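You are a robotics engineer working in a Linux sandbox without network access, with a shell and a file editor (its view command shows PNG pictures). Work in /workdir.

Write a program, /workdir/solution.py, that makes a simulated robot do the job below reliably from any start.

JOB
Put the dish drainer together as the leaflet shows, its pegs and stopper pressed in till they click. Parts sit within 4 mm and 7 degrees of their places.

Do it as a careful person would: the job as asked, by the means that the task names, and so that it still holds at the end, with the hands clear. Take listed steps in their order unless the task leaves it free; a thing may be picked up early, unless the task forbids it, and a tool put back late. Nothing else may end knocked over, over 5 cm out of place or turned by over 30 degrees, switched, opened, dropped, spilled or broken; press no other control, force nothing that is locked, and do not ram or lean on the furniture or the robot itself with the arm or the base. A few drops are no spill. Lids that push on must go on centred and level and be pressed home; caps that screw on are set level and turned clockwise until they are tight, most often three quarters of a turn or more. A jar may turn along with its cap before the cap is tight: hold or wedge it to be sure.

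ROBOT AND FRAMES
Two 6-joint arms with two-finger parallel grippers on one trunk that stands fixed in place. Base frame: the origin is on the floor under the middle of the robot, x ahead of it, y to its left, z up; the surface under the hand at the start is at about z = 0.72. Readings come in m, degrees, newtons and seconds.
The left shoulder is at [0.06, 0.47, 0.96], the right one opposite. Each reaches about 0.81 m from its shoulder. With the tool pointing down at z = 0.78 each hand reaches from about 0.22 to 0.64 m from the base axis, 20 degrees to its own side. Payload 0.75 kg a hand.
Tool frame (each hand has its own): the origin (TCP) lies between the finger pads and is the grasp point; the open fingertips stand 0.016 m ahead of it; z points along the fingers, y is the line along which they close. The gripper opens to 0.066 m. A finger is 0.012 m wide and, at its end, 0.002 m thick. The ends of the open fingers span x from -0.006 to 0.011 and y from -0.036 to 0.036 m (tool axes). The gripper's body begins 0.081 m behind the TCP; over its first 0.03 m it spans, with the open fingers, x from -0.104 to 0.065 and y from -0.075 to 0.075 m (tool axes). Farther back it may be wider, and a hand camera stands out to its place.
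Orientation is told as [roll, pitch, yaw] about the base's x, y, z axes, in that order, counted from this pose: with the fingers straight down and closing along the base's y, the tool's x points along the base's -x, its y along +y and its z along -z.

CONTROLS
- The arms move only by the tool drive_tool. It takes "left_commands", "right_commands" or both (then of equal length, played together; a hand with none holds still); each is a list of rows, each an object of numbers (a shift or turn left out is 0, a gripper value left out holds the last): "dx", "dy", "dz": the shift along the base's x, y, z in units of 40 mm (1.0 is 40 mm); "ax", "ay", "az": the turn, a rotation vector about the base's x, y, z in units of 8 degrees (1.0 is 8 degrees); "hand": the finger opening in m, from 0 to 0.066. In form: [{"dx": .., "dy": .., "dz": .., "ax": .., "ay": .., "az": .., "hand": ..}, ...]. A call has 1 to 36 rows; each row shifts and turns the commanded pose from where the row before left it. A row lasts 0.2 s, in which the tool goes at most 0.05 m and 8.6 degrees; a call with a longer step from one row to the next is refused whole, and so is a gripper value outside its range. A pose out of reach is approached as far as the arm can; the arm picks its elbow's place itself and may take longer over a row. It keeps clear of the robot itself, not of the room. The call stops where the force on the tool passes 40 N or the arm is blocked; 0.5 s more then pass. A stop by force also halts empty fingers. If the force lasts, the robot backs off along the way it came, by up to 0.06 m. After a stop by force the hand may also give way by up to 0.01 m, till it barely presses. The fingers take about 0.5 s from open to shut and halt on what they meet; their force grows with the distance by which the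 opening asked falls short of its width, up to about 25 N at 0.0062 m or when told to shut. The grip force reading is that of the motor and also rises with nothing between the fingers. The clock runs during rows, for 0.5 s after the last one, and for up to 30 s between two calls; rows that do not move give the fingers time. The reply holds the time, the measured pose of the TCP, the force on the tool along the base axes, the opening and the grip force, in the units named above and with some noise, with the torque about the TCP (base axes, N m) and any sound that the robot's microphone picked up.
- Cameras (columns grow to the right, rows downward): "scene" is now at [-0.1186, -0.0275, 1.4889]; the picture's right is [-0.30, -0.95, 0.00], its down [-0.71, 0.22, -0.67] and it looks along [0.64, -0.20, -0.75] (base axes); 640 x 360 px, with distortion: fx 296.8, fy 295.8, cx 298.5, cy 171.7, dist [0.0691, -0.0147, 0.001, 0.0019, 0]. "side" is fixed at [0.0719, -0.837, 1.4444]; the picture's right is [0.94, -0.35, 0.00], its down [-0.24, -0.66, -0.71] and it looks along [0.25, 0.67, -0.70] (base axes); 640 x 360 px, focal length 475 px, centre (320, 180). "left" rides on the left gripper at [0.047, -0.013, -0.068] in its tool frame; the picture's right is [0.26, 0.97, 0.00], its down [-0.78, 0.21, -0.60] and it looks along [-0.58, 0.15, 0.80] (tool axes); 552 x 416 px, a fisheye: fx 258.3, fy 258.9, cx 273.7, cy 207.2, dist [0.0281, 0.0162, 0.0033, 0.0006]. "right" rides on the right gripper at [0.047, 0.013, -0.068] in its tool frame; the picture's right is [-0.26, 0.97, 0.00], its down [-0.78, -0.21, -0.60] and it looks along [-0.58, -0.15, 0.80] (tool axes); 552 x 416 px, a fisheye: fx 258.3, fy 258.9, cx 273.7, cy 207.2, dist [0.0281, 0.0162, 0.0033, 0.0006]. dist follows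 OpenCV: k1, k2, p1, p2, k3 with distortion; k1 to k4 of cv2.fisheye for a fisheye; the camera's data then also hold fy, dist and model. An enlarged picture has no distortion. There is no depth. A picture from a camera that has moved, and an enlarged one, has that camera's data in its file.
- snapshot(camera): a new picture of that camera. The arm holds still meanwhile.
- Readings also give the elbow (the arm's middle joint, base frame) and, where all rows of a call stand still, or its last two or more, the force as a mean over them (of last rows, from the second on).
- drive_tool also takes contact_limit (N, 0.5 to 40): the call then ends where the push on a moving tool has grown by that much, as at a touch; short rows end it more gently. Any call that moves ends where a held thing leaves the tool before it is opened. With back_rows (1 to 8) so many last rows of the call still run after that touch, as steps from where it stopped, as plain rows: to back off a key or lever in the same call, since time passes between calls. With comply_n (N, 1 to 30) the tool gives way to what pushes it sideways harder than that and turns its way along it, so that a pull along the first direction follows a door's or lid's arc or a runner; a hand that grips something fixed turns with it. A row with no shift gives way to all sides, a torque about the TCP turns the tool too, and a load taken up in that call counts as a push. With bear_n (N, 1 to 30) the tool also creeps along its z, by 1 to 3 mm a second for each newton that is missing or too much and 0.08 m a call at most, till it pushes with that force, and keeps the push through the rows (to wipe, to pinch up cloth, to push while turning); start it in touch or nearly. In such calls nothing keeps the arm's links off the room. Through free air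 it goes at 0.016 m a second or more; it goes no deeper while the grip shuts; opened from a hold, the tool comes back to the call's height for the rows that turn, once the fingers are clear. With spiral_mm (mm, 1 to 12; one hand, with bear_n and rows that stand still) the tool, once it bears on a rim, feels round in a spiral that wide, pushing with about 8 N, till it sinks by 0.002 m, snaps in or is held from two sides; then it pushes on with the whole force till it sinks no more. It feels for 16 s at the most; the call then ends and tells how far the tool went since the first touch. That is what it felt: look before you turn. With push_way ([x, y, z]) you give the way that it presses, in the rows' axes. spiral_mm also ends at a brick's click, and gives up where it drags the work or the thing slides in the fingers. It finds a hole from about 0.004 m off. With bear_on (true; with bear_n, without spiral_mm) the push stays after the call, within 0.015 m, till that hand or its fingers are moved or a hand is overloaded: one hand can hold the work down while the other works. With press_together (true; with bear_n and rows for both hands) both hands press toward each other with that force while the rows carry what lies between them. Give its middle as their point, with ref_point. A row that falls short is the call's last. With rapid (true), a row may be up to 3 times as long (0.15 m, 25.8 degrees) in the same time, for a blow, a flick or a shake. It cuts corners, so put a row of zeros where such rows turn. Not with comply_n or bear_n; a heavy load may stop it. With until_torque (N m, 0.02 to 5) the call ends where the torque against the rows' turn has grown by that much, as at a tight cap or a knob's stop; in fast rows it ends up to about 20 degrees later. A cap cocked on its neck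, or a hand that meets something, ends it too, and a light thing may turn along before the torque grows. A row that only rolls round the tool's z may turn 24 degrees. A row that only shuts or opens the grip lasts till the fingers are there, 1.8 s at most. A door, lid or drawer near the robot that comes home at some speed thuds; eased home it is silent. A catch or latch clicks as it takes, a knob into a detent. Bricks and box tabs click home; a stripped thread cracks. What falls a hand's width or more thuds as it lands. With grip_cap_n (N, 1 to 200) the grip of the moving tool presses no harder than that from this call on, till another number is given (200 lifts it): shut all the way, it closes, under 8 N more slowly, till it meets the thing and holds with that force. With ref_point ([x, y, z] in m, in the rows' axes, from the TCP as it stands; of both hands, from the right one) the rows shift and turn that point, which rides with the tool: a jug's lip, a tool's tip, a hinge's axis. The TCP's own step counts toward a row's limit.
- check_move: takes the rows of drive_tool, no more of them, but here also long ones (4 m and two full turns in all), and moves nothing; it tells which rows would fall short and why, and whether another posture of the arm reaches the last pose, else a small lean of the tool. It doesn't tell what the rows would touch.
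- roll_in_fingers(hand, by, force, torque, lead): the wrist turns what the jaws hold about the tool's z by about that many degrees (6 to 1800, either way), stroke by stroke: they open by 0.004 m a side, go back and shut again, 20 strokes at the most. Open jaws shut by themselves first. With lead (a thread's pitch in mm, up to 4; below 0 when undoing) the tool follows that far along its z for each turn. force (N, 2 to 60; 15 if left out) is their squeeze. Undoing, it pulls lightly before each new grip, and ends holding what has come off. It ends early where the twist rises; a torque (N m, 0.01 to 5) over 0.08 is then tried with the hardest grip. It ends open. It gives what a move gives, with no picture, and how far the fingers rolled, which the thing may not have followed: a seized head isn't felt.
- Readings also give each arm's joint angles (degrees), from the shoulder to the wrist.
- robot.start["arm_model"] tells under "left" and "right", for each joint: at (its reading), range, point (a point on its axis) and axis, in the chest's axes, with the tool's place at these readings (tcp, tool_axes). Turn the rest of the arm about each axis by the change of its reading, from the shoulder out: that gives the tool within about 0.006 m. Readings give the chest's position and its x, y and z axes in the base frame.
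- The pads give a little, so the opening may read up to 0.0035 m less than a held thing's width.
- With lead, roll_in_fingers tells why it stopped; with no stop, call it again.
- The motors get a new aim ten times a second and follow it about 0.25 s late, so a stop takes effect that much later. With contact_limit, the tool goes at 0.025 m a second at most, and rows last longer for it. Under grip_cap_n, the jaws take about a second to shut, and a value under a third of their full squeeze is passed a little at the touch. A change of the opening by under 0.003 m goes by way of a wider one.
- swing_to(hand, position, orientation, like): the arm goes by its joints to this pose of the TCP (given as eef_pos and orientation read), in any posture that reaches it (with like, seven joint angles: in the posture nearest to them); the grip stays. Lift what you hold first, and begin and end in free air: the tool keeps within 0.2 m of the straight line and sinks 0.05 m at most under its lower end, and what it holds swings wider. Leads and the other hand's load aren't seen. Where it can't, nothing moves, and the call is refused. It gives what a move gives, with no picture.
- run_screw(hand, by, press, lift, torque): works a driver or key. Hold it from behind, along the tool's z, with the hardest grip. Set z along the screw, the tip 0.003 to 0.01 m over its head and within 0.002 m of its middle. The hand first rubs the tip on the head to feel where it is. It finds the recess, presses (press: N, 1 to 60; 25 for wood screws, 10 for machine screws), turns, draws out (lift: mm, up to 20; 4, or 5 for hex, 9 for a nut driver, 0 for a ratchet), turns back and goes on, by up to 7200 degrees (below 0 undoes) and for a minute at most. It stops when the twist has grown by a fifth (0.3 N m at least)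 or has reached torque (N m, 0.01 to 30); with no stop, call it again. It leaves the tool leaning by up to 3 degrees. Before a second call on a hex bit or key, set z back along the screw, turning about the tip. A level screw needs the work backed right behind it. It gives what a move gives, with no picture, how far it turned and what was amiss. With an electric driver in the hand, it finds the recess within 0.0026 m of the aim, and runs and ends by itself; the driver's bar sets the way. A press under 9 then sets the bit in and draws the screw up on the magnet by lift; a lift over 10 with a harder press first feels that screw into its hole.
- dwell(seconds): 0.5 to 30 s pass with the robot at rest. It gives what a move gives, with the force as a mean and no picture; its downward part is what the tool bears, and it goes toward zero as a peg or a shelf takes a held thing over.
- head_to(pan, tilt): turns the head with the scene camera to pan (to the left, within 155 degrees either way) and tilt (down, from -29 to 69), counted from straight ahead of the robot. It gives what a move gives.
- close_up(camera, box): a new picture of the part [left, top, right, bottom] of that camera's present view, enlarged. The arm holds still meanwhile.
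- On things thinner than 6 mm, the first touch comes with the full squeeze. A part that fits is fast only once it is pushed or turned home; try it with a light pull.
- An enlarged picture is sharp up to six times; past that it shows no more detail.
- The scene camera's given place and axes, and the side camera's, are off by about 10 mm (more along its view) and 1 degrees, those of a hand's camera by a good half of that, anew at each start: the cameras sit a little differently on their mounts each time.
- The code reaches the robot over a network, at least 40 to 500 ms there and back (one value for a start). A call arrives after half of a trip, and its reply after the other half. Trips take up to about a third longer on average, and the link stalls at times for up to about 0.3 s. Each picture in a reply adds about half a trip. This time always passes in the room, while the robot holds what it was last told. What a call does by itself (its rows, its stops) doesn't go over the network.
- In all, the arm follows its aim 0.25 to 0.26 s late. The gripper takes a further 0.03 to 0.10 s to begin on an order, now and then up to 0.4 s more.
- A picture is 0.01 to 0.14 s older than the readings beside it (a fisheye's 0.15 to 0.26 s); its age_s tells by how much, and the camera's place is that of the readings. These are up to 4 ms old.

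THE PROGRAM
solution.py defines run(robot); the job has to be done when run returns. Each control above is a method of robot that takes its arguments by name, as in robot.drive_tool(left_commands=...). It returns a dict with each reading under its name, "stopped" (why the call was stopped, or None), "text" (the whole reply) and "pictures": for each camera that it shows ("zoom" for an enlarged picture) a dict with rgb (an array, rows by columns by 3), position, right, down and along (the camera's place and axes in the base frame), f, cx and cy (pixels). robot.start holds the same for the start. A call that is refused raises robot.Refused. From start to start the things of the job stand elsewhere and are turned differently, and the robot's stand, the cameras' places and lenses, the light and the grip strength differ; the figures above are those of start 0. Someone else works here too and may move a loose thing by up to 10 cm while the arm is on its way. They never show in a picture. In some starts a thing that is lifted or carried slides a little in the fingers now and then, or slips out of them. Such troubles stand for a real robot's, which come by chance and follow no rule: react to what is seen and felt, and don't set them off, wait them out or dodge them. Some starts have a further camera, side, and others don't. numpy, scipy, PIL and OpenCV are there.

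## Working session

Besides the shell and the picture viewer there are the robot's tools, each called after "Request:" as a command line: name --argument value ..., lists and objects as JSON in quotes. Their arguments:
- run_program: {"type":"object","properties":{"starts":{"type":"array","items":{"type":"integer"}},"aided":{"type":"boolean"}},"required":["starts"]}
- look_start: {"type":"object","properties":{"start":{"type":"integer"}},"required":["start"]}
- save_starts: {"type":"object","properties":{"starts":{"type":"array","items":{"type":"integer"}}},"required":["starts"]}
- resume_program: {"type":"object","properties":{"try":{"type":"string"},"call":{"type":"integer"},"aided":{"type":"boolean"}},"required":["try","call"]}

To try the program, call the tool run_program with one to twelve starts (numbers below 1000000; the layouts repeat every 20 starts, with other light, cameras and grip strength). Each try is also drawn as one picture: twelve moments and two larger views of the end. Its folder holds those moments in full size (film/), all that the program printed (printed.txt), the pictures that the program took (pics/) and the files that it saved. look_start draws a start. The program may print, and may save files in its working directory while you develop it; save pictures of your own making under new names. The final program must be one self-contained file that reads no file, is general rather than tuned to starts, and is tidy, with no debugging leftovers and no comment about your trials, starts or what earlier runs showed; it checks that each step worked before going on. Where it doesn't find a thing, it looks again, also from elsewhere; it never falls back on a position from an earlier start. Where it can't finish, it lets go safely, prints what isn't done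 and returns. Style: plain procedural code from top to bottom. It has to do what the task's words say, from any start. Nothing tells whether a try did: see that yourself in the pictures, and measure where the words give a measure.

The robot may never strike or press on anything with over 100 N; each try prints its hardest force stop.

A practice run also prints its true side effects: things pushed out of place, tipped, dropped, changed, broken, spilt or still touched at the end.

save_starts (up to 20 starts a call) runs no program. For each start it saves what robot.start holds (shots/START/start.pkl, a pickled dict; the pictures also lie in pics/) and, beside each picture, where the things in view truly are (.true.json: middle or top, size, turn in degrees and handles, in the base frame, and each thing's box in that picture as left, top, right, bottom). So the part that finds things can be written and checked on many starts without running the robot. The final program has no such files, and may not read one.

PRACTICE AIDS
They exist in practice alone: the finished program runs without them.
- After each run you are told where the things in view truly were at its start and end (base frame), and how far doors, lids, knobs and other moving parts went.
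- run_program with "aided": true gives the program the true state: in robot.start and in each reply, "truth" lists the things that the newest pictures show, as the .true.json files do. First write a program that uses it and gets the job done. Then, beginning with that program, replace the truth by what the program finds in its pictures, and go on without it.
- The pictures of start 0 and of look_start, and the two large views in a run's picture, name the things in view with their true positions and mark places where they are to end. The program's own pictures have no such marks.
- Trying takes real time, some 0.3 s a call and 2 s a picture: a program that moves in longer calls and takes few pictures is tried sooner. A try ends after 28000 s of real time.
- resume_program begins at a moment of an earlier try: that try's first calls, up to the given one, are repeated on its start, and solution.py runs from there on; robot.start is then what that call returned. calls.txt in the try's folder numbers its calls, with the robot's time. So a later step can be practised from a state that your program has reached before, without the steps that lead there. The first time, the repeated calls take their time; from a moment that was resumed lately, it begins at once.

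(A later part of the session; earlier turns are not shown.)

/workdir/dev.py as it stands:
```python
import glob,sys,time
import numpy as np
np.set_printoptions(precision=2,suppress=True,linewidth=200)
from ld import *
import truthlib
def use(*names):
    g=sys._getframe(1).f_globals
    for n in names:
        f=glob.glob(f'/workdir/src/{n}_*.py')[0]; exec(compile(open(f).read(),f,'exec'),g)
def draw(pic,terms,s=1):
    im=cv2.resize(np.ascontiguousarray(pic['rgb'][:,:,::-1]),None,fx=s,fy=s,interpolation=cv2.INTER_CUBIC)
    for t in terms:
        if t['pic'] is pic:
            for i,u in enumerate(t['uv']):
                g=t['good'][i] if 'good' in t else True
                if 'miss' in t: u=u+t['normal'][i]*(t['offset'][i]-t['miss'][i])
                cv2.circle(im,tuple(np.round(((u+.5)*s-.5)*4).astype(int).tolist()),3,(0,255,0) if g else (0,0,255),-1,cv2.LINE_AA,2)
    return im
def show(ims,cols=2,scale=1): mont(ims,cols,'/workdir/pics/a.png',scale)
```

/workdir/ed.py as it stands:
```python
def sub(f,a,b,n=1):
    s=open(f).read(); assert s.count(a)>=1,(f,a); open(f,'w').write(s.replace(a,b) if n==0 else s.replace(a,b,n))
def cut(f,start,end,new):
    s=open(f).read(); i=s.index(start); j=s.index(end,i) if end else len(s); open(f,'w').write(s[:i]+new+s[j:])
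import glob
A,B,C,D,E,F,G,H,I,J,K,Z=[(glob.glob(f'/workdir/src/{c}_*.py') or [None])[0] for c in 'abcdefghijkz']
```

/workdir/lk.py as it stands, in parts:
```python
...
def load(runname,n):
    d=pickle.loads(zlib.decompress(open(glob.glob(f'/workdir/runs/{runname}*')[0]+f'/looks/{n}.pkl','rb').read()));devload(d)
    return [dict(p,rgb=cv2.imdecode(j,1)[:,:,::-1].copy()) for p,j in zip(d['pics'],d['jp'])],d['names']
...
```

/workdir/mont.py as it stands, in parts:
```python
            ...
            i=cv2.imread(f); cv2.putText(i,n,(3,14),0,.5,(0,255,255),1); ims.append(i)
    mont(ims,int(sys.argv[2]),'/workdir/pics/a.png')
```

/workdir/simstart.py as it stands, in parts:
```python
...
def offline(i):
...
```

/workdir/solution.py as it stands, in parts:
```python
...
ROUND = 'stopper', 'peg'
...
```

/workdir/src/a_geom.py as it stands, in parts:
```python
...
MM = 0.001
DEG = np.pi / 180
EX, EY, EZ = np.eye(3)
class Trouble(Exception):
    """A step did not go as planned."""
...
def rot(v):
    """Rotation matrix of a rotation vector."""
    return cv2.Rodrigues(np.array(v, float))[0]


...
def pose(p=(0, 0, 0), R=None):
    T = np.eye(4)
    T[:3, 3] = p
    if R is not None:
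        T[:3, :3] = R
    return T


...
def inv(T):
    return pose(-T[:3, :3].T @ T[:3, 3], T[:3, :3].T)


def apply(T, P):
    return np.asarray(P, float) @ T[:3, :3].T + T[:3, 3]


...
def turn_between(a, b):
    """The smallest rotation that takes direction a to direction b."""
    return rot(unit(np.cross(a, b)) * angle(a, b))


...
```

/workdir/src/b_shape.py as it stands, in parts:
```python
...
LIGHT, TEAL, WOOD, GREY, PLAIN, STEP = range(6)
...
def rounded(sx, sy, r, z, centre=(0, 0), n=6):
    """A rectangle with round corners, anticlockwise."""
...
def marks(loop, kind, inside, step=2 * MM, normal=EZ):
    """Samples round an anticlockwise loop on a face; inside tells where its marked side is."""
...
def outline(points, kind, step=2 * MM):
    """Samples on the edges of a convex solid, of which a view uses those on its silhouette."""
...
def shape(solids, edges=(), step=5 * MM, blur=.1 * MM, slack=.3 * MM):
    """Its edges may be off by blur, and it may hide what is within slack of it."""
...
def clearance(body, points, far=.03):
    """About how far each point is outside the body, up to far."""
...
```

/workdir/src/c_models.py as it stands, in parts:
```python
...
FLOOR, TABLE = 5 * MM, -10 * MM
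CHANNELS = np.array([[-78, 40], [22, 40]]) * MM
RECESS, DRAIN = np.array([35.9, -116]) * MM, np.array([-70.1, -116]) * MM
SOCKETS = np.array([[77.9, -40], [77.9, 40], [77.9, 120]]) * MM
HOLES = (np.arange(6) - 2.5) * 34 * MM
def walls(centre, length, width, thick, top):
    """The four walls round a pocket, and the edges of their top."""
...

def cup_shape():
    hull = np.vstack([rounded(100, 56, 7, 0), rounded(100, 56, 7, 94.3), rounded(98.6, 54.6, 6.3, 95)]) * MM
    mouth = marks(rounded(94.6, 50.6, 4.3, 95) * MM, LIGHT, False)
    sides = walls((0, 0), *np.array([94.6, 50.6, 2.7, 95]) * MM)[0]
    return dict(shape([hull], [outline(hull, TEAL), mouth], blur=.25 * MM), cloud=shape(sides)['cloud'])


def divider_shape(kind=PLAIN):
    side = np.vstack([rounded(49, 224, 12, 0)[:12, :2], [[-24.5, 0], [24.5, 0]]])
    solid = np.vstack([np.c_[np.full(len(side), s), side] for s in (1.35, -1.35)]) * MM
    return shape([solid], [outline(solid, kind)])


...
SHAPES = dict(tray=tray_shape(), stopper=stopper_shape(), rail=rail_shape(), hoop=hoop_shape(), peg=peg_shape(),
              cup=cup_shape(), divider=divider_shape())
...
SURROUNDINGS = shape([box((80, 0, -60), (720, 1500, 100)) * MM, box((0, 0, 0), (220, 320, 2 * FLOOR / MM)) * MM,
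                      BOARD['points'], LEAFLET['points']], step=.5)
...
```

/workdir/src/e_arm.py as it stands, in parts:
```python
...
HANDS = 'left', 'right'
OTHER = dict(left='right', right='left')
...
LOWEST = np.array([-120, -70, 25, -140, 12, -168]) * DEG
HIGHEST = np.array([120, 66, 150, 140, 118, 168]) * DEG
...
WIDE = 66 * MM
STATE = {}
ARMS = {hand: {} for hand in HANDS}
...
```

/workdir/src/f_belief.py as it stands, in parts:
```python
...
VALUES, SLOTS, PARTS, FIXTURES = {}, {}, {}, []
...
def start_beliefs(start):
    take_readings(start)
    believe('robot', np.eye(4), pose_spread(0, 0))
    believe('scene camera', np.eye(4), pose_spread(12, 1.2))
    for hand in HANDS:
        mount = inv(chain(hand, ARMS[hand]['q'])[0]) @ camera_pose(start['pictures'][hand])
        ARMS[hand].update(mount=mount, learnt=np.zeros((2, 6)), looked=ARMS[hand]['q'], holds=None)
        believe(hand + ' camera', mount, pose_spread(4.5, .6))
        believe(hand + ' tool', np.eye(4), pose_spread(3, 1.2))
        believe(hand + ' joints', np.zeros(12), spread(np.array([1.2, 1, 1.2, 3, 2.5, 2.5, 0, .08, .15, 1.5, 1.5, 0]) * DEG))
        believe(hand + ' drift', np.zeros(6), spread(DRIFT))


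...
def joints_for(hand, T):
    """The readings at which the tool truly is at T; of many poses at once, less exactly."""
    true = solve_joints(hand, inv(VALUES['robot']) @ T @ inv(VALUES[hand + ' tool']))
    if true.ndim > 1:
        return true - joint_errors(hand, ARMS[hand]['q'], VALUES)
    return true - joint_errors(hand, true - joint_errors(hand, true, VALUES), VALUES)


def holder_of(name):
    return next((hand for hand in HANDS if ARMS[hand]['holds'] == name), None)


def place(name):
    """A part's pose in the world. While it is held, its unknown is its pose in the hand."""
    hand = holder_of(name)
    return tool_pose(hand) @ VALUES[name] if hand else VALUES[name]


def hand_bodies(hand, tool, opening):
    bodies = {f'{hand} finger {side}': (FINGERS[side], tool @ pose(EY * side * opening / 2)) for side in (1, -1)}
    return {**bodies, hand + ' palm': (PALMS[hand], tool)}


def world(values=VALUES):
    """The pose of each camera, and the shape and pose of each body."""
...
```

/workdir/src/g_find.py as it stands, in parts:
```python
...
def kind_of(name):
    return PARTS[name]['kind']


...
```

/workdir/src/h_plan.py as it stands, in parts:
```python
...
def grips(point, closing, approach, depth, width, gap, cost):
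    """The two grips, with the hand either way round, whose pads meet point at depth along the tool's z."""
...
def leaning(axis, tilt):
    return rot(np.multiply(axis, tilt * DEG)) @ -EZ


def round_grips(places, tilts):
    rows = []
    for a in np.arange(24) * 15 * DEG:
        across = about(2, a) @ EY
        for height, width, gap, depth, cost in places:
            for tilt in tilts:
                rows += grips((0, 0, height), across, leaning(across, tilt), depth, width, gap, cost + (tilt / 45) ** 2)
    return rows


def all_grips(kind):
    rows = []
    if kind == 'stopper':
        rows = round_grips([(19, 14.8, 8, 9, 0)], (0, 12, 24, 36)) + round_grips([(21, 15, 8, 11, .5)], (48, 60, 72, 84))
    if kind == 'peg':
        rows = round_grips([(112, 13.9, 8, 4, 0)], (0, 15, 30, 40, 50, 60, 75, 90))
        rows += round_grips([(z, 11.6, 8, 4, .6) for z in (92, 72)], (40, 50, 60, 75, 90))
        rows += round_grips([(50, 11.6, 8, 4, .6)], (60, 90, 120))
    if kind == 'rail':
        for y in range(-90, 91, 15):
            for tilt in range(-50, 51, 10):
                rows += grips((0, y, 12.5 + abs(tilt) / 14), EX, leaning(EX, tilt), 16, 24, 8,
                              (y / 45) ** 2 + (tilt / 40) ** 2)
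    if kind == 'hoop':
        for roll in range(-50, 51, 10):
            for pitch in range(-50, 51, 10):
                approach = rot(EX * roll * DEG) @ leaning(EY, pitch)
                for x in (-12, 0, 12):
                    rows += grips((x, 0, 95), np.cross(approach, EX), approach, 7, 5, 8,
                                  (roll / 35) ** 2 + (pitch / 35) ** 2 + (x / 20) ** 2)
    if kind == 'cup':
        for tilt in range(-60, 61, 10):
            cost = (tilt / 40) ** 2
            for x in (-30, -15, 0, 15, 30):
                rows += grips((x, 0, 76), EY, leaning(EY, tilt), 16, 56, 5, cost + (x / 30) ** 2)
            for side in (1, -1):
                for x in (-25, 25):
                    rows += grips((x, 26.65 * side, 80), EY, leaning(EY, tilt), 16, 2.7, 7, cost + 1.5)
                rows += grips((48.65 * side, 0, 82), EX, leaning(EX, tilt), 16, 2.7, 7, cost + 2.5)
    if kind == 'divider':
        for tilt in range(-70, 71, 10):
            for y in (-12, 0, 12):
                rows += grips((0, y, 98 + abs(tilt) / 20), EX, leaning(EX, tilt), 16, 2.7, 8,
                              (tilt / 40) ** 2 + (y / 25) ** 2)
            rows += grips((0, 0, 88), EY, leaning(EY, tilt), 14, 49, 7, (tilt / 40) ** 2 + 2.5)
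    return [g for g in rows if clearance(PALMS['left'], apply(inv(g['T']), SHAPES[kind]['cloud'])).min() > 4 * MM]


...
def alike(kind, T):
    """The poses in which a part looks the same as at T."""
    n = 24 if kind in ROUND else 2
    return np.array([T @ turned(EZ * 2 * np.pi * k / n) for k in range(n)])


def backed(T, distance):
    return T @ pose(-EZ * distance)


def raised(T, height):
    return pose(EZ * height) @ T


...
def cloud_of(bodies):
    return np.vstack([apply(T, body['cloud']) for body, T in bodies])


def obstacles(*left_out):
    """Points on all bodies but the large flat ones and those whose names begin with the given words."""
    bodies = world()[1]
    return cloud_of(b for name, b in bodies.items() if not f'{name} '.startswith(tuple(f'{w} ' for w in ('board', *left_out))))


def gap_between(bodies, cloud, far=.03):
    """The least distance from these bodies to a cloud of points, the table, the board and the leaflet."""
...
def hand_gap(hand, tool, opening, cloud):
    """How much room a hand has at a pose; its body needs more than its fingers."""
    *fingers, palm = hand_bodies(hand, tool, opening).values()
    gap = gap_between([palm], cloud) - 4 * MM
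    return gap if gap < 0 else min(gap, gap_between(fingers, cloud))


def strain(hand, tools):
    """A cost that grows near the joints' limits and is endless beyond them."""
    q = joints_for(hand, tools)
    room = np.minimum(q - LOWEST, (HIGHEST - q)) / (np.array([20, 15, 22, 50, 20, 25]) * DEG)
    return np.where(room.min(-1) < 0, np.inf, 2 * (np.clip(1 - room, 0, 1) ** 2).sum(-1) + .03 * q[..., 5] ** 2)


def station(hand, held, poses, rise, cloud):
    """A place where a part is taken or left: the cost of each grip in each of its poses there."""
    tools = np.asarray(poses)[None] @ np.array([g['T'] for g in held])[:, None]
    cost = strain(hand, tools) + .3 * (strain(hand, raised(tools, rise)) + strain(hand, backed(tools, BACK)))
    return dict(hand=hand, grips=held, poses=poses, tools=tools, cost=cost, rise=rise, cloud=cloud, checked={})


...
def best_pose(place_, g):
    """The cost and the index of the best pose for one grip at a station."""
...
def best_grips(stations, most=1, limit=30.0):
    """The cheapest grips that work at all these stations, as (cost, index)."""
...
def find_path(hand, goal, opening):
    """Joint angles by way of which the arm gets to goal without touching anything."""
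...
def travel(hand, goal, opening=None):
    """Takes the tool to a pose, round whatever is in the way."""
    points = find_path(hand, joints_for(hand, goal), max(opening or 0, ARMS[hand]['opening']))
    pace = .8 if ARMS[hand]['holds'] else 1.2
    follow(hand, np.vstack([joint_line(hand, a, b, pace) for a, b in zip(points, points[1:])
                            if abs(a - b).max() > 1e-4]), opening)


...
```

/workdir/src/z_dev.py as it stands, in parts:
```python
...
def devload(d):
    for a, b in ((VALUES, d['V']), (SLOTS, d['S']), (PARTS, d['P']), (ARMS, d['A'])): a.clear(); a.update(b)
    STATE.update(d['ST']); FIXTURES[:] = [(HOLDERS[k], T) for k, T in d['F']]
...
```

View /workdir/runs/015_start1/film.png

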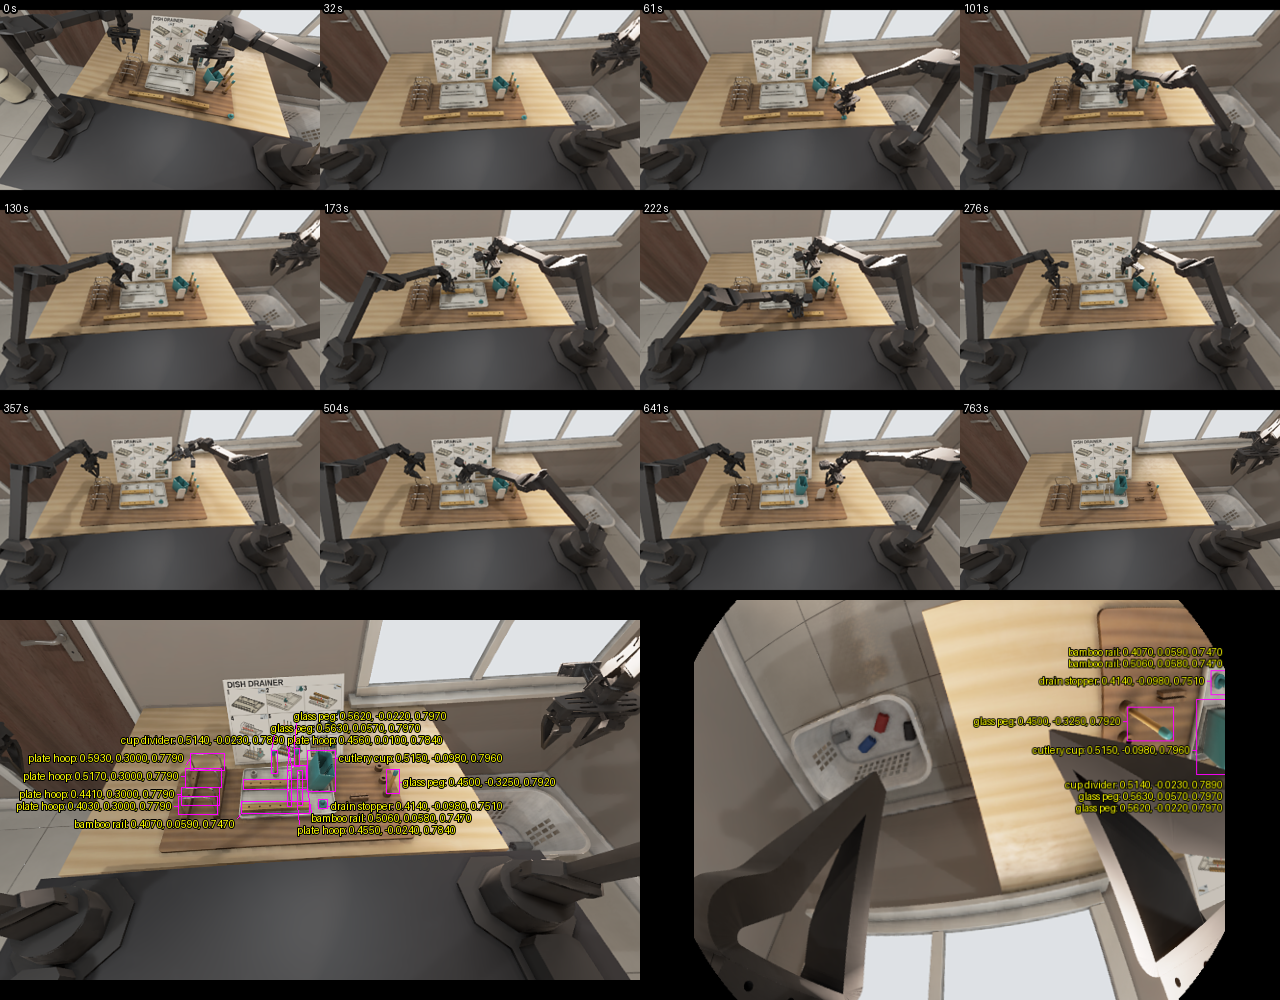

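```bash
cd /workdir && cat > e1.py <<'EOF'
from ed import *
cut(C,"def cup_shape():","def divider_shape",'''def cup_shape():
    rings = (95.8, 51.8, 5.3, 0), (99.2, 55.2, 7, 1.7), (100, 56, 7, 94.5), (99, 55, 6.5, 95)
    hull = np.vstack([rounded(*ring) for ring in rings]) * MM
    mouth = marks(rounded(94, 50, 4, 95) * MM, LIGHT, False)
    sides = walls((0, 0), *np.array([94, 50, 3, 95]) * MM)[0]
    return dict(shape([hull], [outline(hull, TEAL), mouth], blur=.2 * MM), cloud=shape(sides)['cloud'])


''')
cut(H,"def round_grips","def all_grips",'''def round_grips(places, tilts):
    return [grip for height, width, depth, cost in places for tilt in tilts
            for grip in grips((0, 0, height), EY, leaning(EY, tilt), depth, width, 8, cost + (min(tilt, 90) / 45) ** 2)]


''')
cut(H,"    if kind == 'stopper':\n        rows = round","    if kind == 'hoop'",'''    if kind == 'stopper':
        rows = round_grips([(19, 14.8, 9, 0)], (0, 12, 24, 36)) + round_grips([(21, 15, 11, .5)], (48, 60, 72, 84))
        rows += round_grips([(8, 30.5, 11, 0)], (90, 110, 130, 150, 180))
    if kind == 'peg':
        rows = round_grips([(112, 13.9, 4, 0)], (0, 15, 30, 40, 50, 60, 75, 90))
        rows += round_grips([(z, 11.6, 4, .6) for z in (92, 72)], (40, 50, 60, 75, 90))
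        rows += round_grips([(z, 11.6, 13, .8) for z in (50, 25)], (60, 90, 120))
    if kind == 'rail':
        for y in range(0, 91, 15):
            for tilt in range(-60, 61, 10):
                cost = (y / 45) ** 2 + (tilt / 40) ** 2
                rows += grips((0, y, 12.5 + abs(tilt) / 14), EX, leaning(EX, tilt), 16, 24, 8, cost)
                rows += grips((abs(tilt) / 14, y, 12), EZ, rot(EZ * tilt * DEG) @ -EX, 16, 24, 8, cost + 1)
''')
sub(H,'''        for roll in range(-50, 51, 10):
            for pitch in range(-50, 51, 10):''','''        for roll in range(0, 61, 10):
            for pitch in range(-60, 61, 10):''')
sub(H,'''        for tilt in range(-60, 61, 10):
            cost = (tilt / 40) ** 2
            for x in (-30, -15, 0, 15, 30):
                rows += grips((x, 0, 76), EY, leaning(EY, tilt), 16, 56, 5, cost + (x / 30) ** 2)
            for side in (1, -1):
                for x in (-25, 25):
                    rows += grips((x, 26.65 * side, 80), EY, leaning(EY, tilt), 16, 2.7, 7, cost + 1.5)
                rows += grips((48.65 * side, 0, 82), EX, leaning(EX, tilt), 16, 2.7, 7, cost + 2.5)''','''        for tilt in range(-60, 61, 10):
            cost = (tilt / 40) ** 2
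            for x in (0, 15, 30):
                rows += grips((x, 0, 76), EY, leaning(EY, tilt), 16, 56, 5, cost + (x / 30) ** 2)
            for x in (-25, 25):
                rows += grips((x, 26.5, 80), EY, leaning(EY, tilt), 16, 3, 7, cost + 1.5)
            rows += grips((48.5, 0, 82), EX, leaning(EX, tilt), 16, 3, 7, cost + 2.5)''')
sub(H,"for y in (-12, 0, 12):\n                rows += grips((0, y, 98","for y in (0, 12):\n                rows += grips((0, y, 98")
sub(H,"find_path(hand, joints_for(hand, goal), max(opening or 0, ARMS[hand]['opening']))","find_path(hand, joints_for(hand, goal), min(opening or WIDE, ARMS[hand]['opening']))")
sub(F,"holds=None)","holds=None, failed=[])")
cut(H,"def strain(","def station(",'''def strain(hand, tools):
    """A cost that grows near the joints' limits and near poses that have failed, and is endless beyond the limits."""
    q = joints_for(hand, tools)
    room = np.minimum(q - LOWEST, HIGHEST - q) / (np.array([20, 15, 22, 50, 20, 25]) * DEG)
    cost = 2 * (np.clip(1 - room, 0, 1) ** 2).sum(-1) + .03 * q[..., 5] ** 2
    for failed in ARMS[hand]['failed']:
        cost += 2 * np.exp(-(((q - failed) / (np.array([3, 3, 5, 20, 15, 20]) * DEG)) ** 2).sum(-1))
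    return np.where(room.min(-1) < 0, np.inf, cost)


''')
EOF
python e1.py && cat > src/i_choose.py <<'EOF'


# ---------------------------------------------------------------- what goes where, and by which hand

# The seats in the leaflet's order, each as a kind of part and a number.
SEATS = ([('stopper', 0), ('rail', 1), ('rail', 0)] + [('hoop', i) for i in range(6)]
         + [('peg', 1), ('peg', 2), ('peg', 0), ('cup', 0), ('divider', 0)])

# How far each kind of part goes down from its first touch, and the points of it that have to find their way in.
DEPTHS = dict(stopper=7 * MM, rail=8.5 * MM, hoop=24 * MM, peg=20 * MM, cup=14 * MM, divider=92 * MM)
FEET = dict(stopper=[[0, 0, 0]], rail=[[0, .11, 0], [0, -.11, 0]], hoop=[[.05, 0, 0], [-.05, 0, 0]], peg=[[0, 0, 0]],
            cup=[[.05, 0, 0], [-.05, 0, 0]], divider=[[0, .024, 0], [0, -.024, 0]])
HOVER = 15 * MM
HANDOVER_COST = 5.0


def part_in(seat):
    return next((name for name, part in PARTS.items() if part['seat'] == seat), None)


def nearest_alike(kind, goal, T):
    """That pose of a part at its goal which is turned most nearly as T is."""
    if kind in ROUND:
        return pose(goal[:3, 3], turn_between(T[:3, 2], goal[:3, 2]) @ T[:3, :3])
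    return max(alike(kind, goal), key=lambda U: U[:3, 0] @ T[:3, 0])


def bearers(seat):
    """The parts in which this seat is."""
    return [part_in(s) for s in dict(hoop=[('rail', 0), ('rail', 1)], divider=[('cup', 0)]).get(seat[0], [])]


def seat_pose(seat):
    kind, i = seat
    below = [nearest_alike(kind_of(name), place(name), np.eye(4)) for name in bearers(seat)]
    if kind == 'hoop':
        near, far = (apply(T, [0, HOLES[i], DEPTHS[kind]]) for T in below)
        return pose((near + far) / 2 - EZ * DEPTHS[kind], turn_between(EX, (far - near) * [1, 1, 0]))
    if kind == 'divider':
        return below[0] @ pose(EZ * 3 * MM)
    spots = dict(stopper=[DRAIN], rail=CHANNELS, peg=SOCKETS, cup=[RECESS])[kind]
    return pose([*spots[i], 6.3 * MM if kind == 'stopper' else FLOOR])


def lift_height(name):
    """How far a part must rise to be free of what it stands on or in."""
    body, cloud = SHAPES[kind_of(name)], obstacles(*HANDS, name)
    heights = np.array([25, 32, 45, 60, 80, 105]) * MM
    return next((h for h in heights if gap_between([(body, raised(place(name), h))], cloud) > 7 * MM), heights[1])


def seat_station(hand, held, name, seat):
    return station(hand, held, alike(seat[0], seat_pose(seat)), DEPTHS[seat[0]] + HOVER, obstacles(*HANDS, name))


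def source_station(hand, name):
    kind, giver = kind_of(name), holder_of(name)
    rise, cloud = (0, obstacles(hand, name)) if giver else (lift_height(name), obstacles(*HANDS, name))
    return station(hand, GRIPS[kind], alike(kind, place(name)), rise, cloud)


def meeting_poses(kind, n=700):
    """Poses of a part, turned every way, in the air between the arms."""
    rng = np.random.default_rng(2)
    turns = [np.linalg.qr(M)[0] for M in rng.normal(size=(n, 3, 3))]
    turns = [R * np.linalg.det(R) * [s, t, s * t] for R, (s, t) in zip(turns, rng.choice([1, -1], (n, 2)))]
    return np.array([VALUES['robot'] @ pose(rng.uniform([.3, -.06, .94], [.42, .06, 1.0]), R) @ pose(-SHAPES[kind]['middle'])
                     for R in turns])


def best_handover(giver, firsts, name, seat):
    """The cheapest way to pass a part to the other hand, from one of these (cost, grip).

    Gives the cost, the index of the giver's grip, the part's pose, and the taker's grip and turn of the part."""
    kind, taker = seat[0], OTHER[giver]
    goal = seat_station(taker, GRIPS[kind], name, seat)
    seconds = best_grips([goal], 14 if kind in ROUND else 60)
    best, poses, cloud = (np.inf,), meeting_poses(kind), obstacles(*HANDS, name)
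    if not seconds:
        return best
    spins = alike(kind, np.eye(4))
    takes = [(cost, GRIPS[kind][g], spin) for cost, g in seconds for spin in spins]
    giving = station(giver, [grip for _, grip in firsts], poses, 0, cloud)
    usable = np.flatnonzero(np.isfinite(giving['cost']).any(0))[:350]
    if not len(usable):
        return best
    taking = station(taker, [dict(grip, T=spin @ grip['T']) for _, grip, spin in takes], poses[usable], 0, cloud)
    totals = [row[usable] + taking['cost'] + cost for row, (cost, _) in zip(giving['cost'], firsts)]
    bound = np.array([total.min(1) for total in totals]) + [cost for cost, _, _ in takes]
    for i, j in zip(*np.unravel_index(np.argsort(bound, axis=None)[:4000], bound.shape)):
        if bound[i, j] >= best[0]:
            break
        k = totals[i][j].argmin()
        cost = bound[i, j] + hands_crowding(giver, firsts[i][1], taking['grips'][j], poses[usable[k]], cloud)
        best = min(best, (cost, i, poses[usable[k]], *takes[j][1:]), key=lambda row: row[0])
    return best


def hands_crowding(giver, first, second, T, cloud):
    """A cost that grows as two hands on one part come near each other or the things around."""
    gap, taker = np.inf, OTHER[giver]
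    for a, b in ((0, 0), (BACK / 2, 0), (0, BACK / 2), (BACK, 0), (0, BACK)):
        if gap > 3 * MM:
            others = cloud_of(hand_bodies(giver, backed(T @ first['T'], a), first['opening']).values())
            gap = min(gap, hand_gap(taker, backed(T @ second['T'], b), second['opening'], others))
    if gap <= 3 * MM or min(hand_gap(hand, T @ grip['T'], WIDE, cloud) for hand, grip in ((giver, first), (taker, second))) < .02:
        return np.inf
    return max(0, 20 * MM / gap - 1)


def choose_pickup(seat):
    """The hand, part, grip and turn of the part with which to begin filling a seat."""
    kind, options = seat[0], []
    names = [name for name, part in PARTS.items() if part['kind'] == kind and part['known'] and not part['seat']]
    sources = [(name, source_station(hand, name)) for name in names for hand in HANDS]

    def least():
        return min([30.0] + [option[0] for option in options])

    for name, source in sources:
        both = [source, seat_station(source['hand'], GRIPS[kind], name, seat)]
        options += [(cost, name, source, g) for cost, g in best_grips(both, 1, least())]
    firsts = [(best_grips([source], 25), name, source) for name, source in sources] if least() > HANDOVER_COST + 2 else []
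    for found, name, source in sorted((row for row in firsts if row[0]), key=lambda row: row[0][0][0])[:2]:
        cost, *plan = best_handover(source['hand'], [(c, GRIPS[kind][g]) for c, g in found], name, seat)
        options.append((cost + HANDOVER_COST, name, source, found[plan[0]][1]) if plan else (90 + found[0][0], name, source, found[0][1]))
    if not options:
        raise Trouble(f'no hand can take a {kind}')
    cost, name, source, g = min(options, key=lambda option: option[0])
    STATE['cost'] = cost
    return source['hand'], name, GRIPS[kind][g], inv(place(name)) @ source['poses'][best_pose(source, g)[1]]
EOF
cat simstart.py
```

```text
# offline world from truth, for planner tests
from dev import *
def run(r): pass
use(*[f[4] for f in sorted(glob.glob('src/[a-y]_*.py'))],'z')
KIND={'bamboo rail':('rail',12),'plate hoop':('hoop',49),'glass peg':('peg',62),'cup divider':('divider',56),'cutlery cup':('cup',47.5),'drain stopper':('stopper',14.4)}
def offline(i):
    s=pickle.load(open(f'shots/{i}/start.pkl','rb'));th=truthlib.things(i)
    for d in (VALUES,SLOTS,PARTS,STATE): d.clear()
    FIXTURES.clear();start_beliefs(s);STATE['head']=camera_pose(s['pictures']['scene'])
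    B=np.add([t['centre'] for t in th if t['name']=='cup divider'][0],[.05,.245,0]);B[2]=.73
    VALUES['robot']=pose(-B)
    for h in HANDS: ARMS[h]['q']=joints_for(h,rest_pose(h))
    for t in th:
        if t['name'] in KIND:
            k,z=KIND[t['name']];n=f"{k} {sum(p['kind']==k for p in PARTS.values())+1}"
            R=about(2,t['yaw']*DEG+(np.pi/2 if k in('rail','divider','cup') else 0))
            if t['tilt']>20: R=R@about(0,t['tilt']*DEG)
            T=pose(t['centre']-B,R)@pose([0,0,-z*MM]);PARTS[n]=dict(kind=k,known=True);believe(n,T,pose_spread(1,1))
            if k in HOLDERS: FIXTURES.append((HOLDERS[k],T))
    return B
```

```bash
cd /workdir && sed -i "s/PARTS\[n\]=dict(kind=k,known=True)/PARTS[n]=dict(kind=k,known=True,seat=None)/" simstart.py && cat > pl.py <<'EOF'
from simstart import *
import simstart
def load_world(i):
    if os.path.exists(f'worlds/{i}.pkl'):
        devload(pickle.load(open(f'worlds/{i}.pkl','rb')))
        for h in HANDS: ARMS[h].setdefault('failed',[])
    else: offline(i)
def plan_all(i,kinds=None):
    load_world(i);s=f'{i:2d}: ';t0=time.time()
    for seat in SEATS:
        if kinds and seat[0] not in kinds:
            name=next(n for n,p in PARTS.items() if p['kind']==seat[0] and not p['seat'])
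        else:
            try:
                t1=time.time();hand,name,grip,spin=choose_pickup(seat)
                s+=f"{seat[0][:2]}{seat[1]}{hand[0].upper()}{STATE['cost']:.0f}"+(f"({time.time()-t1:.0f}s)" if time.time()-t1>4 else '')+' '
            except Trouble as e:
                name=next(n for n,p in PARTS.items() if p['kind']==seat[0] and not p['seat']);s+=f'{seat[0][:2]}{seat[1]}:NONE '
        VALUES[name]=seat_pose(seat);PARTS[name]['seat']=seat
    print(s,f'{time.time()-t0:.0f}s',flush=True)
if __name__=='__main__':
    for i in sys.argv[1:]: plan_all(int(i),os.environ.get('K'))
EOF
export OMP_NUM_THREADS=1 OPENBLAS_NUM_THREADS=1; (timeout 550 python pl.py 0 1 2 3 4 5 6 7 8 9 > o1.txt 2>&1 & timeout 550 python pl.py 10 11 12 13 14 15 16 17 18 19 > o2.txt 2>&1; wait); cat o1.txt o2.txt
```

```text
 0: st0R1 ra1R1 ra0R1 ho0L1 ho1L1 ho2L1 ho3L0 ho4L0 ho5L0 pe1R0 pe2R1 pe0R0 cu0R0 di0R0  3s
 1: st0R0 ra1L1 ra0L1 ho0L1 ho1L0 ho2L0 ho3L0 ho4L0 ho5L0 pe1R3 pe2R9(14s) pe0R1 cu0R0 di0R0  16s
 2: st0R97 ra1R4 ra0R1 ho0L2 ho1L1 ho2L1 ho3L1 ho4L0 ho5L1 pe1R2 pe2R8(11s) pe0R1 cu0R0 di0R0  13s
 3: st0:NONE ra1L2 ra0R5 ho0L1 ho1L0 ho2L0 ho3L0 ho4L0 ho5L0 pe1R8(8s) pe2R9(9s) pe0R6 cu0R2 di0R4  20s
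 4: st0R1 ra1L2 ra0L1 ho0L1 ho1L0 ho2L0 ho3L0 ho4L0 ho5L0 pe1R9(7s) pe2R8(7s) pe0R4 cu0R1 di0R2  17s
 5: st0R0 ra1L3 ra0L2 ho0L1 ho1L1 ho2L0 ho3L0 ho4L0 ho5L0 pe1R9(9s) pe2R14(10s) pe0R2 cu0R1 di0R1  21s
 6: st0R0 ra1L3 ra0L2 ho0L1 ho1L1 ho2L0 ho3L0 ho4L0 ho5L0 pe1R8(9s) pe2R9(7s) pe0R2 cu0R1 di0R1  18s
 7: st0:NONE ra1R1 ra0R1 ho0L3 ho1L2 ho2L1 ho3L1 ho4L0 ho5L1 pe1R1 pe2R2 pe0R0 cu0R0 di0R0  3s
 8: st0R0 ra1L1 ra0R2 ho0L0 ho1L0 ho2L0 ho3L0 ho4L0 ho5L0 pe1R9(9s) pe2R9(7s) pe0R1 cu0R1 di0R1  17s
 9: st0R0 ra1L1 ra0L0 ho0L1 ho1L0 ho2L0 ho3L0 ho4L0 ho5L0 pe1R2 pe2R9(9s) pe0R1 cu0R0 di0R0  10s
10: st0R6 ra1L4 ra0R2 ho0L1 ho1L1 ho2L1 ho3L0 ho4L0 ho5L1 pe1R9(11s) pe2R9(11s) pe0R2 cu0R1 di0R1  23s
11: st0R0 ra1L1 ra0R1 ho0L1 ho1L0 ho2L0 ho3L0 ho4L0 ho5L0 pe1R3 pe2R9(10s) pe0R1 cu0R0 di0R0  12s
12: st0R2 ra1R90 ra0L1 ho0L2 ho1L1 ho2L1 ho3L1 ho4L1 ho5L1 pe1R11 pe2R8(8s) pe0R90 cu0R5 di0R5  14s
13: st0R0 ra1L1 ra0L1 ho0L1 ho1L0 ho2L0 ho3L0 ho4L0 ho5L0 pe1R3 pe2R9(7s) pe0R1 cu0R2 di0R0  9s
14: st0R0 ra1L90 ra0R3 ho0L4 ho1L3 ho2L2 ho3L1 ho4L1 ho5L2 pe1R90 pe2R11(9s) pe0R2 cu0R1 di0R2  14s
15: st0R5 ra1L1 ra0R1 ho0L1 ho1L0 ho2L0 ho3L0 ho4L0 ho5L0 pe1R3 pe2R9(8s) pe0R1 cu0R0 di0R0  10s
16: st0R1 ra1L1 ra0L1 ho0L0 ho1L0 ho2L0 ho3L0 ho4L0 ho5L0 pe1R4 pe2R11(8s) pe0R1 cu0R0 di0R0  10s
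17: st0R0 ra1L2 ra0R2 ho0L1 ho1L1 ho2L0 ho3L0 ho4L0 ho5L0 pe1R1 pe2R9(8s) pe0R1 cu0R0 di0R0  10s
18: st0R0 ra1L1 ra0L0 ho0L0 ho1L0 ho2L0 ho3L0 ho4L0 ho5L0 pe1R9(8s) pe2R9(7s) pe0R1 cu0R1 di0R1  17s
19: st0R11 ra1L1 ra0L1 ho0L0 ho1L0 ho2L0 ho3L0 ho4L0 ho5L0 pe1R3 pe2R11(8s) pe0R1 cu0R0 di0R0  12s
```

```bash
cd /workdir && cat > dg.py <<'EOF'
from pl import *
def prefill(i,seat):
    load_world(i)
    for s in SEATS[:SEATS.index(seat)]:
        name=next(n for n,p in PARTS.items() if p['kind']==s[0] and not p['seat']);VALUES[name]=seat_pose(s);PARTS[name]['seat']=s
def blame(hand,tool,op,name):
    out=[]
    for n,b in world()[1].items():
        if n.split()[0] in HANDS or n in(name,'board'): continue
        cl=cloud_of([b])
        for hn,(body,T) in hand_bodies(hand,tool,op).items(): out.append((clearance(body,apply(inv(T),cl)).min(),hn.split()[1],n))
    for hn,(body,T) in hand_bodies(hand,tool,op).items(): out.append((clearance(SURROUNDINGS,apply(T,body['points'])).min(),hn.split()[1],'surr'))
    g=min(out);return f'{g[0]/MM:.0f} {g[1]} {g[2]}'
def report(st,name,n=6):
    idx=np.argwhere(np.isfinite(st['cost']));rows=[]
    for g,k in idx[:3000]:
        gp=min(hand_gap(st['hand'],T,st['grips'][g]['opening'],st['cloud']) for T in (st['tools'][g,k],backed(st['tools'][g,k],BACK)))
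        rows.append((-gp,g,k))
    print(st['hand'],len(idx),'reachable')
    for gp,g,k in sorted(rows)[:n]:
        T=st['tools'][g,k];print('  gap %.1f cost %.1f'%(-gp/MM,st['cost'][g,k]),st['grips'][g]['point']/MM,'z',T[:3,2],'x',T[:3,0],(joints_for(st['hand'],T)/DEG).round(0),blame(st['hand'],T,st['grips'][g]['opening'],name))
if __name__=='__main__':
  for i,seat in ((12,('rail',1)),(14,('rail',1)),(12,('peg',0)),(14,('peg',1))):
    prefill(i,seat);print('==',i,seat);name=next(n for n,p in PARTS.items() if p['kind']==seat[0] and not p['seat'])
    for h in HANDS: report(seat_station(h,GRIPS[seat[0]],name,seat),name,4)
  for i in (2,3,7,19):
    load_world(i);print('==',i,place('stopper 1')[:3,3]/MM,place('stopper 1')[:3,2],{n:(place(n)[:3,3]/MM).round() for n in ('cup 1','rail 1','rail 2')})
    for h in HANDS: report(source_station(h,'stopper 1'),'stopper 1',4)
EOF
python dg.py
```

```text
== 12 ('rail', 1)
left 0 reachable
right 0 reachable
== 14 ('rail', 1)
left 0 reachable
right 0 reachable
== 12 ('peg', 0)
left 0 reachable
right 0 reachable
== 14 ('peg', 1)
left 0 reachable
right 0 reachable
== 2 [ 129.52 -307.07   -3.34] [0.75 0.03 0.66] {'cup 1': array([-115., -335.,   -2.]), 'rail 1': array([-166., -135.,    1.]), 'rail 2': array([-165.,  135.,   -0.])}
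left 0 reachable
right 37 reachable
  gap 2.5 cost 2.0 [ 0.  0. 21.] z [ 0.5  -0.5  -0.71] x [-0.81  0.02 -0.59] [ 25.  64.  57. -54.  55.  68.] 6 palm surr
  gap -5.0 cost 1.5 [0. 0. 8.] z [ 0.58 -0.5  -0.64] x [-0.75 -0.03 -0.66] [ 26.  62.  66. -66.  50.  81.] -5 finger surr
  gap -5.7 cost 2.0 [ 0.  0. 21.] z [ 0.5  -0.5  -0.71] x [ 0.81 -0.02  0.59] [  25.   64.   58.  -55.   55. -112.] 6 palm surr
  gap -6.4 cost 2.0 [ 0.  0. 21.] z [ 0.2  -0.01 -0.98] x [-0.98 -0.02 -0.2 ] [13. 64. 45. -4. 60. 13.] -2 palm peg 2
== 3 [ -10.18 -298.99    0.33] [ 0.05 -0.02  1.  ] {'cup 1': array([ 105., -441.,  -10.]), 'rail 1': array([-138., -396.,   -0.]), 'rail 2': array([-236.,  117.,  -10.])}
left 0 reachable
right 198 reachable
  gap -2.2 cost 0.7 [ 0.  0. 21.] z [ 0.41  0.76 -0.51] x [-0.29 -0.42 -0.86] [  11.   47.  104.  108.   45. -144.] 2 palm peg 3
  gap -2.8 cost 3.9 [ 0.  0. 21.] z [ 0.59  0.62 -0.52] x [-0.4  -0.34 -0.85] [  17.   44.  111.  136.   38. -157.] 1 palm surr
  gap -3.9 cost 0.3 [ 0.  0. 21.] z [ 0.2   0.84 -0.5 ] x [-0.17 -0.47 -0.87] [   8.   51.   93.   87.   54. -134.] -3 finger peg 2
  gap -4.0 cost 0.9 [ 0.  0. 21.] z [ 0.71  0.01 -0.71] x [-0.71  0.01 -0.71] [  35.   41.  105. -102.   24.  130.] -12 finger divider 1
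== 7 [-226.98 -360.24    7.46] [-0.91  0.17 -0.39] {'cup 1': array([-106., -373.,    0.]), 'rail 1': array([-165.,  135.,   -1.]), 'rail 2': array([-217., -160.,   -1.])}
left 0 reachable
right 153 reachable
  gap -0.8 cost 2.5 [0. 0. 8.] z [ 0.35  0.82 -0.46] x [ 0.91 -0.17  0.39] [-51.  47. 147.  70.  57.  49.] -10 finger surr
  gap -1.0 cost 0.3 [0. 0. 8.] z [-0.18 -0.64 -0.75] x [ 0.9  -0.42  0.14] [ 35.  32. 134. -32.  53. -89.] -6 finger surr
  gap -1.9 cost 0.3 [0. 0. 8.] z [-0.18 -0.64 -0.75] x [-0.9   0.42 -0.14] [ 34.  32. 134. -32.  53.  91.] -6 finger surr
  gap -2.0 cost 1.6 [0. 0. 8.] z [-0.09 -0.46 -0.89] x [ 0.93 -0.35  0.09] [ 30.  23. 143. -35.  38. -96.] -2 finger surr
== 19 [  -0.94 -223.72   17.15] [ 0.93 -0.22 -0.31] {'cup 1': array([ 164., -373.,  -11.]), 'rail 1': array([-179., -196.,    1.]), 'rail 2': array([-199.,  259.,    1.])}
left 0 reachable
right 117 reachable
  gap 7.7 cost 0.4 [0. 0. 8.] z [-0.3   0.05 -0.95] x [ 0.93 -0.22 -0.31] [  33.   55.   65.   13.   74. -138.] 8 finger surr
  gap 6.1 cost 0.2 [0. 0. 8.] z [-0.3   0.05 -0.95] x [-0.93  0.22  0.31] [33. 55. 65. 13. 74. 42.] 8 finger surr
  gap 4.0 cost 1.4 [ 0.  0. 21.] z [-0.4   0.07 -0.91] x [-0.89  0.22  0.4 ] [31. 61. 54. 16. 83. 40.] 4 finger surr
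  gap 3.5 cost 1.5 [ 0.  0. 21.] z [-0.4   0.07 -0.91] x [ 0.89 -0.22 -0.4 ] [  31.   61.   55.   16.   83. -140.] 3 finger surr
```

```bash
cd /workdir && cat > t.py <<'EOF'
from dg import *
s=pickle.load(open('shots/12/start.pkl','rb'))
for h in HANDS:
    m=s['arm_model'][h]; print(h,m.keys() if isinstance(m,dict) else type(m))
    for j in (m['joints'] if isinstance(m,dict) else m): print('  ',j)
prefill(12,('rail',1));name='rail 1'
for h in HANDS:
  st=seat_station(h,GRIPS['rail'],name,('rail',1))
  q=joints_for(h,st['tools']);v=np.maximum(LOWEST-q,q-HIGHEST).max(-1)
  for i in np.argsort(v,axis=None)[:6]:
    g,k=np.unravel_index(i,v.shape);print(h,(q[g,k]/DEG).round(1),st['tools'][g,k][:3,3],st['tools'][g,k][:3,2])
EOF
python t.py
```

```text
left dict_keys(['at', 'range', 'point', 'axis', 'slides', 'tcp', 'tool_axes'])Traceback (most recent call last):
  File "/workdir/t.py", line 5, in <module>
    for j in (m['joints'] if isinstance(m,dict) else m): print('  ',j)
              ~^^^^^^^^^^
KeyError: 'joints'
```

```bash
cd /workdir && sed -i "s/^    for j in (m.*/    print(m['range'],m['at'])/" t.py && python t.py
```

```text
left dict_keys(['at', 'range', 'point', 'axis', 'slides', 'tcp', 'tool_axes'])
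[[-175.0, 175.0], [-104.0, 70.0], [0.0, 0.0], [2.0, 178.0], [-175.0, 175.0], [-105.0, 126.0], [-175.0, 175.0]] [-46.47, 2.85, 0.0, 97.67, 0.01, 81.5, -46.44]
right dict_keys(['at', 'range', 'point', 'axis', 'slides', 'tcp', 'tool_axes'])
[[-175.0, 175.0], [-104.0, 70.0], [0.0, 0.0], [2.0, 178.0], [-175.0, 175.0], [-105.0, 126.0], [-175.0, 175.0]] [-39.16, 22.16, 0.0, 73.79, -0.08, 84.87, -39.14]
left [-18.3  66.1  44.  -43.2  63.1 -90.2] [0.02 0.14 0.03] [ 0.   -0.64 -0.77]
left [-18.5  66.1  43.8 -43.1  63.2  89.4] [0.02 0.14 0.03] [ 0.   -0.64 -0.77]
left [-15.9  66.9  47.4 -55.9  62.9 100.1] [0.02 0.14 0.03] [ 0.   -0.77 -0.64]
left [-15.8  67.   47.5 -55.9  62.9 -79.7] [0.02 0.14 0.03] [ 0.   -0.77 -0.64]
left [ -21.1   67.4   37.   -30.5   67.  -101. ] [0.02 0.14 0.03] [ 0.   -0.5  -0.87]
left [-21.3  67.6  36.5 -30.4  67.2  78.6] [0.02 0.14 0.03] [ 0.   -0.5  -0.87]
right [  46.4   74.6   64.3 -146.5   54.  -111.3] [ 0.01 -0.06  0.02] [0.94 0.34 0.  ]
right [  46.6   74.8   63.9 -146.2   53.9   68.4] [ 0.01 -0.05  0.02] [0.94 0.34 0.  ]
right [ 30.   75.   63.4 142.4  54.9 113.9] [ 0.01 -0.06  0.02] [0.5  0.87 0.  ]
right [ 29.8  75.1  63.  142.1  54.8 -65.8] [ 0.01 -0.06  0.02] [0.5  0.87 0.  ]
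right [ 31.4  76.2  60.3 143.2  52.8 114.3] [ 0.01 -0.05  0.02] [0.5  0.87 0.  ]
right [ 31.2  76.4  59.9 142.9  52.7 -65.3] [ 0.01 -0.05  0.02] [0.5  0.87 0.  ]
```

```bash
cd /workdir && cat > t.py <<'EOF'
from dg import *
import simstart
for lim in (67,69):
 HIGHEST[1]=lim*DEG
 print('######',lim)
 for i,seat in ((12,('rail',1)),(14,('rail',1)),(12,('peg',0)),(14,('peg',1))):
    prefill(i,seat);print('==',i,seat);name=next(n for n,p in PARTS.items() if p['kind']==seat[0] and not p['seat'])
    for h in HANDS: report(seat_station(h,GRIPS[seat[0]],name,seat),name,3)
for i,seat in ((12,('peg',0)),(14,('peg',1))):
 prefill(i,seat);name=next(n for n,p in PARTS.items() if p['kind']==seat[0] and not p['seat'])
 for h in HANDS:
  st=seat_station(h,GRIPS['peg'],name,seat)
  q=joints_for(h,st['tools']);v=np.maximum(LOWEST-q,q-HIGHEST).max(-1)
  for i in np.argsort(v,axis=None)[:3]:
    g,k=np.unravel_index(i,v.shape);print(h,(q[g,k]/DEG).round(1),st['tools'][g,k][:3,3],st['tools'][g,k][:3,2])
EOF
python t.py
```

```text
###### 67
== 12 ('rail', 1)
left 4 reachable
  gap -14.3 cost 2.4 [ 0.   90.   15.36] z [ 0.   -0.64 -0.77] x [ 0.    0.77 -0.64] [-18.  66.  44. -43.  63.  89.] -10 palm hoop 4
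  gap -17.8 cost 2.7 [ 0.   90.   16.07] z [ 0.   -0.77 -0.64] x [ 0.    0.64 -0.77] [-16.  67.  47. -56.  63. 100.] -14 palm hoop 1
  gap -20.5 cost 2.4 [ 0.   90.   15.36] z [ 0.   -0.64 -0.77] x [ 0.   -0.77  0.64] [-18.  66.  44. -43.  63. -90.] -17 palm hoop 1
right 0 reachable
== 14 ('rail', 1)
left 0 reachable
right 0 reachable
== 12 ('peg', 0)
left 0 reachable
right 2 reachable
  gap -4.1 cost 2.6 [  0.   0. 112.] z [ 0.93  0.25 -0.26] x [0.25 0.07 0.97] [  44.   67.   46. -101.   28.  -69.] -0 palm hoop 1
  gap -19.6 cost 2.7 [  0.   0. 112.] z [ 0.93  0.25 -0.26] x [-0.25 -0.07 -0.97] [  44.   66.   46. -101.   28.  110.] -16 palm hoop 1
== 14 ('peg', 1)
left 0 reachable
right 2 reachable
  gap -12.0 cost 4.4 [  0.   0. 112.] z [ 0.75  0.43 -0.5 ] x [-0.43 -0.25 -0.87] [ 40.  67.  38. -31.  19.  36.] -8 palm hoop 2
  gap -18.3 cost 4.6 [  0.   0. 112.] z [ 0.75  0.43 -0.5 ] x [0.43 0.25 0.87] [  40.   67.   38.  -32.   18. -143.] -14 palm hoop 1
###### 69
== 12 ('rail', 1)
left 10 reachable
  gap -13.6 cost 2.8 [ 0.   90.   14.64] z [ 0.   -0.5  -0.87] x [ 0.    0.87 -0.5 ] [-21.  68.  37. -30.  67.  79.] -10 palm hoop 4
  gap -14.3 cost 2.5 [ 0.   75.   15.36] z [ 0.   -0.64 -0.77] x [ 0.    0.77 -0.64] [-20.  68.  40. -42.  64.  87.] -10 palm hoop 4
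  gap -14.3 cost 1.8 [ 0.   90.   15.36] z [ 0.   -0.64 -0.77] x [ 0.    0.77 -0.64] [-18.  66.  44. -43.  63.  89.] -10 palm hoop 4
right 0 reachable
== 14 ('rail', 1)
left 0 reachable
right 0 reachable
== 12 ('peg', 0)
left 0 reachable
right 8 reachable
  gap 20.1 cost 3.8 [  0.   0. 112.] z [ 0.43  0.75 -0.5 ] x [-0.25 -0.43 -0.87] [ 30.  69.  31.  51.  34. -61.] 20 finger hoop 1
  gap 16.4 cost 2.2 [  0.   0. 112.] z [ 0.48  0.84 -0.26] x [-0.13 -0.22 -0.97] [  29.   67.   44.   97.   30. -107.] 16 finger hoop 1
  gap 8.3 cost 3.7 [  0.   0. 112.] z [ 0.43  0.75 -0.5 ] x [0.25 0.43 0.87] [ 30.  69.  32.  51.  34. 118.] 13 palm divider 1
== 14 ('peg', 1)
left 1 reachable
  gap -11.9 cost 4.4 [  0.   0. 112.] z [ 0.61 -0.61 -0.5 ] x [-0.35  0.35 -0.87] [-36.  68.  35. -27.  19.  31.] -8 palm hoop 5
right 2 reachable
  gap -12.0 cost 3.8 [  0.   0. 112.] z [ 0.75  0.43 -0.5 ] x [-0.43 -0.25 -0.87] [ 40.  67.  38. -31.  19.  36.] -8 palm hoop 2
  gap -18.3 cost 4.0 [  0.   0. 112.] z [ 0.75  0.43 -0.5 ] x [0.43 0.25 0.87] [  40.   67.   38.  -32.   18. -143.] -14 palm hoop 1
left [ -42.1   70.4   38.   104.9   12.  -108.4] [ 0.07 -0.04  0.12] [ 0.84 -0.48 -0.26]
left [-42.1  70.4  38.3 106.4  12.1  70.1] [ 0.07 -0.04  0.12] [ 0.84 -0.48 -0.26]
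left [ -37.    69.8   39.7 -119.     8.9  -58.6] [ 0.07 -0.04  0.12] [ 0.68 -0.68 -0.26]
right [ 33.9  62.4  44.6  35.6  16.4 -40.1] [ 0.08 -0.04  0.12] [ 0.61  0.61 -0.5 ]
right [ 33.9  62.2  45.2  36.7  16.1 138.8] [ 0.08 -0.04  0.12] [ 0.61  0.61 -0.5 ]
right [  33.5   62.3   54.9  136.7   16.1 -140.9] [ 0.08 -0.04  0.12] [ 0.68  0.68 -0.26]
left [ -35.4   66.8   47.7 -132.    13.7  -44.4] [0.07 0.04 0.12] [ 0.68 -0.68 -0.26]
left [ -35.4   66.7   47.6 -131.2   13.5  134.7] [0.08 0.04 0.12] [ 0.68 -0.68 -0.26]
left [-40.2  67.6  36.1  26.3  18.5 150.2] [0.07 0.04 0.12] [ 0.75 -0.43 -0.5 ]
right [  40.7   66.    49.4 -131.6   15.1  -44.3] [0.07 0.04 0.12] [ 0.84  0.48 -0.26]
right [ 35.8  66.1  39.2  26.   16.5 150.8] [0.08 0.04 0.12] [ 0.61  0.61 -0.5 ]
right [  40.7   65.9   49.3 -130.9   14.9  134.9] [0.07 0.04 0.12] [ 0.84  0.48 -0.26]
```

```bash
cd /workdir && cat > t.py <<'EOF'
from dg import *
import matplotlib
matplotlib.use('Agg')
import matplotlib.pyplot as plt
fig,ax=plt.subplots(2,4,figsize=(16,7))
for a,i in zip(ax.flat,(12,14,2,3,7,10,15,19)):
    load_world(i)
    for n,(b,T) in world()[1].items():
        if n.split()[0] in HANDS: continue
        P=apply(T,b['cloud'] if n!='board' else b['points'])/MM; a.plot(-P[:,1],P[:,0],'.',ms=1 if n!='board' else 8)
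    a.set_aspect('equal');a.set_title(f"{i} {(-VALUES['robot'][:2,3]).round(3)}");a.grid()
plt.tight_layout();plt.savefig('pics/a.png',dpi=80)
EOF
python t.py 2>&1 | tail -3
```

```text
  File "/workdir/t.py", line 2, in <module>
    import matplotlib
ModuleNotFoundError: No module named 'matplotlib'
```

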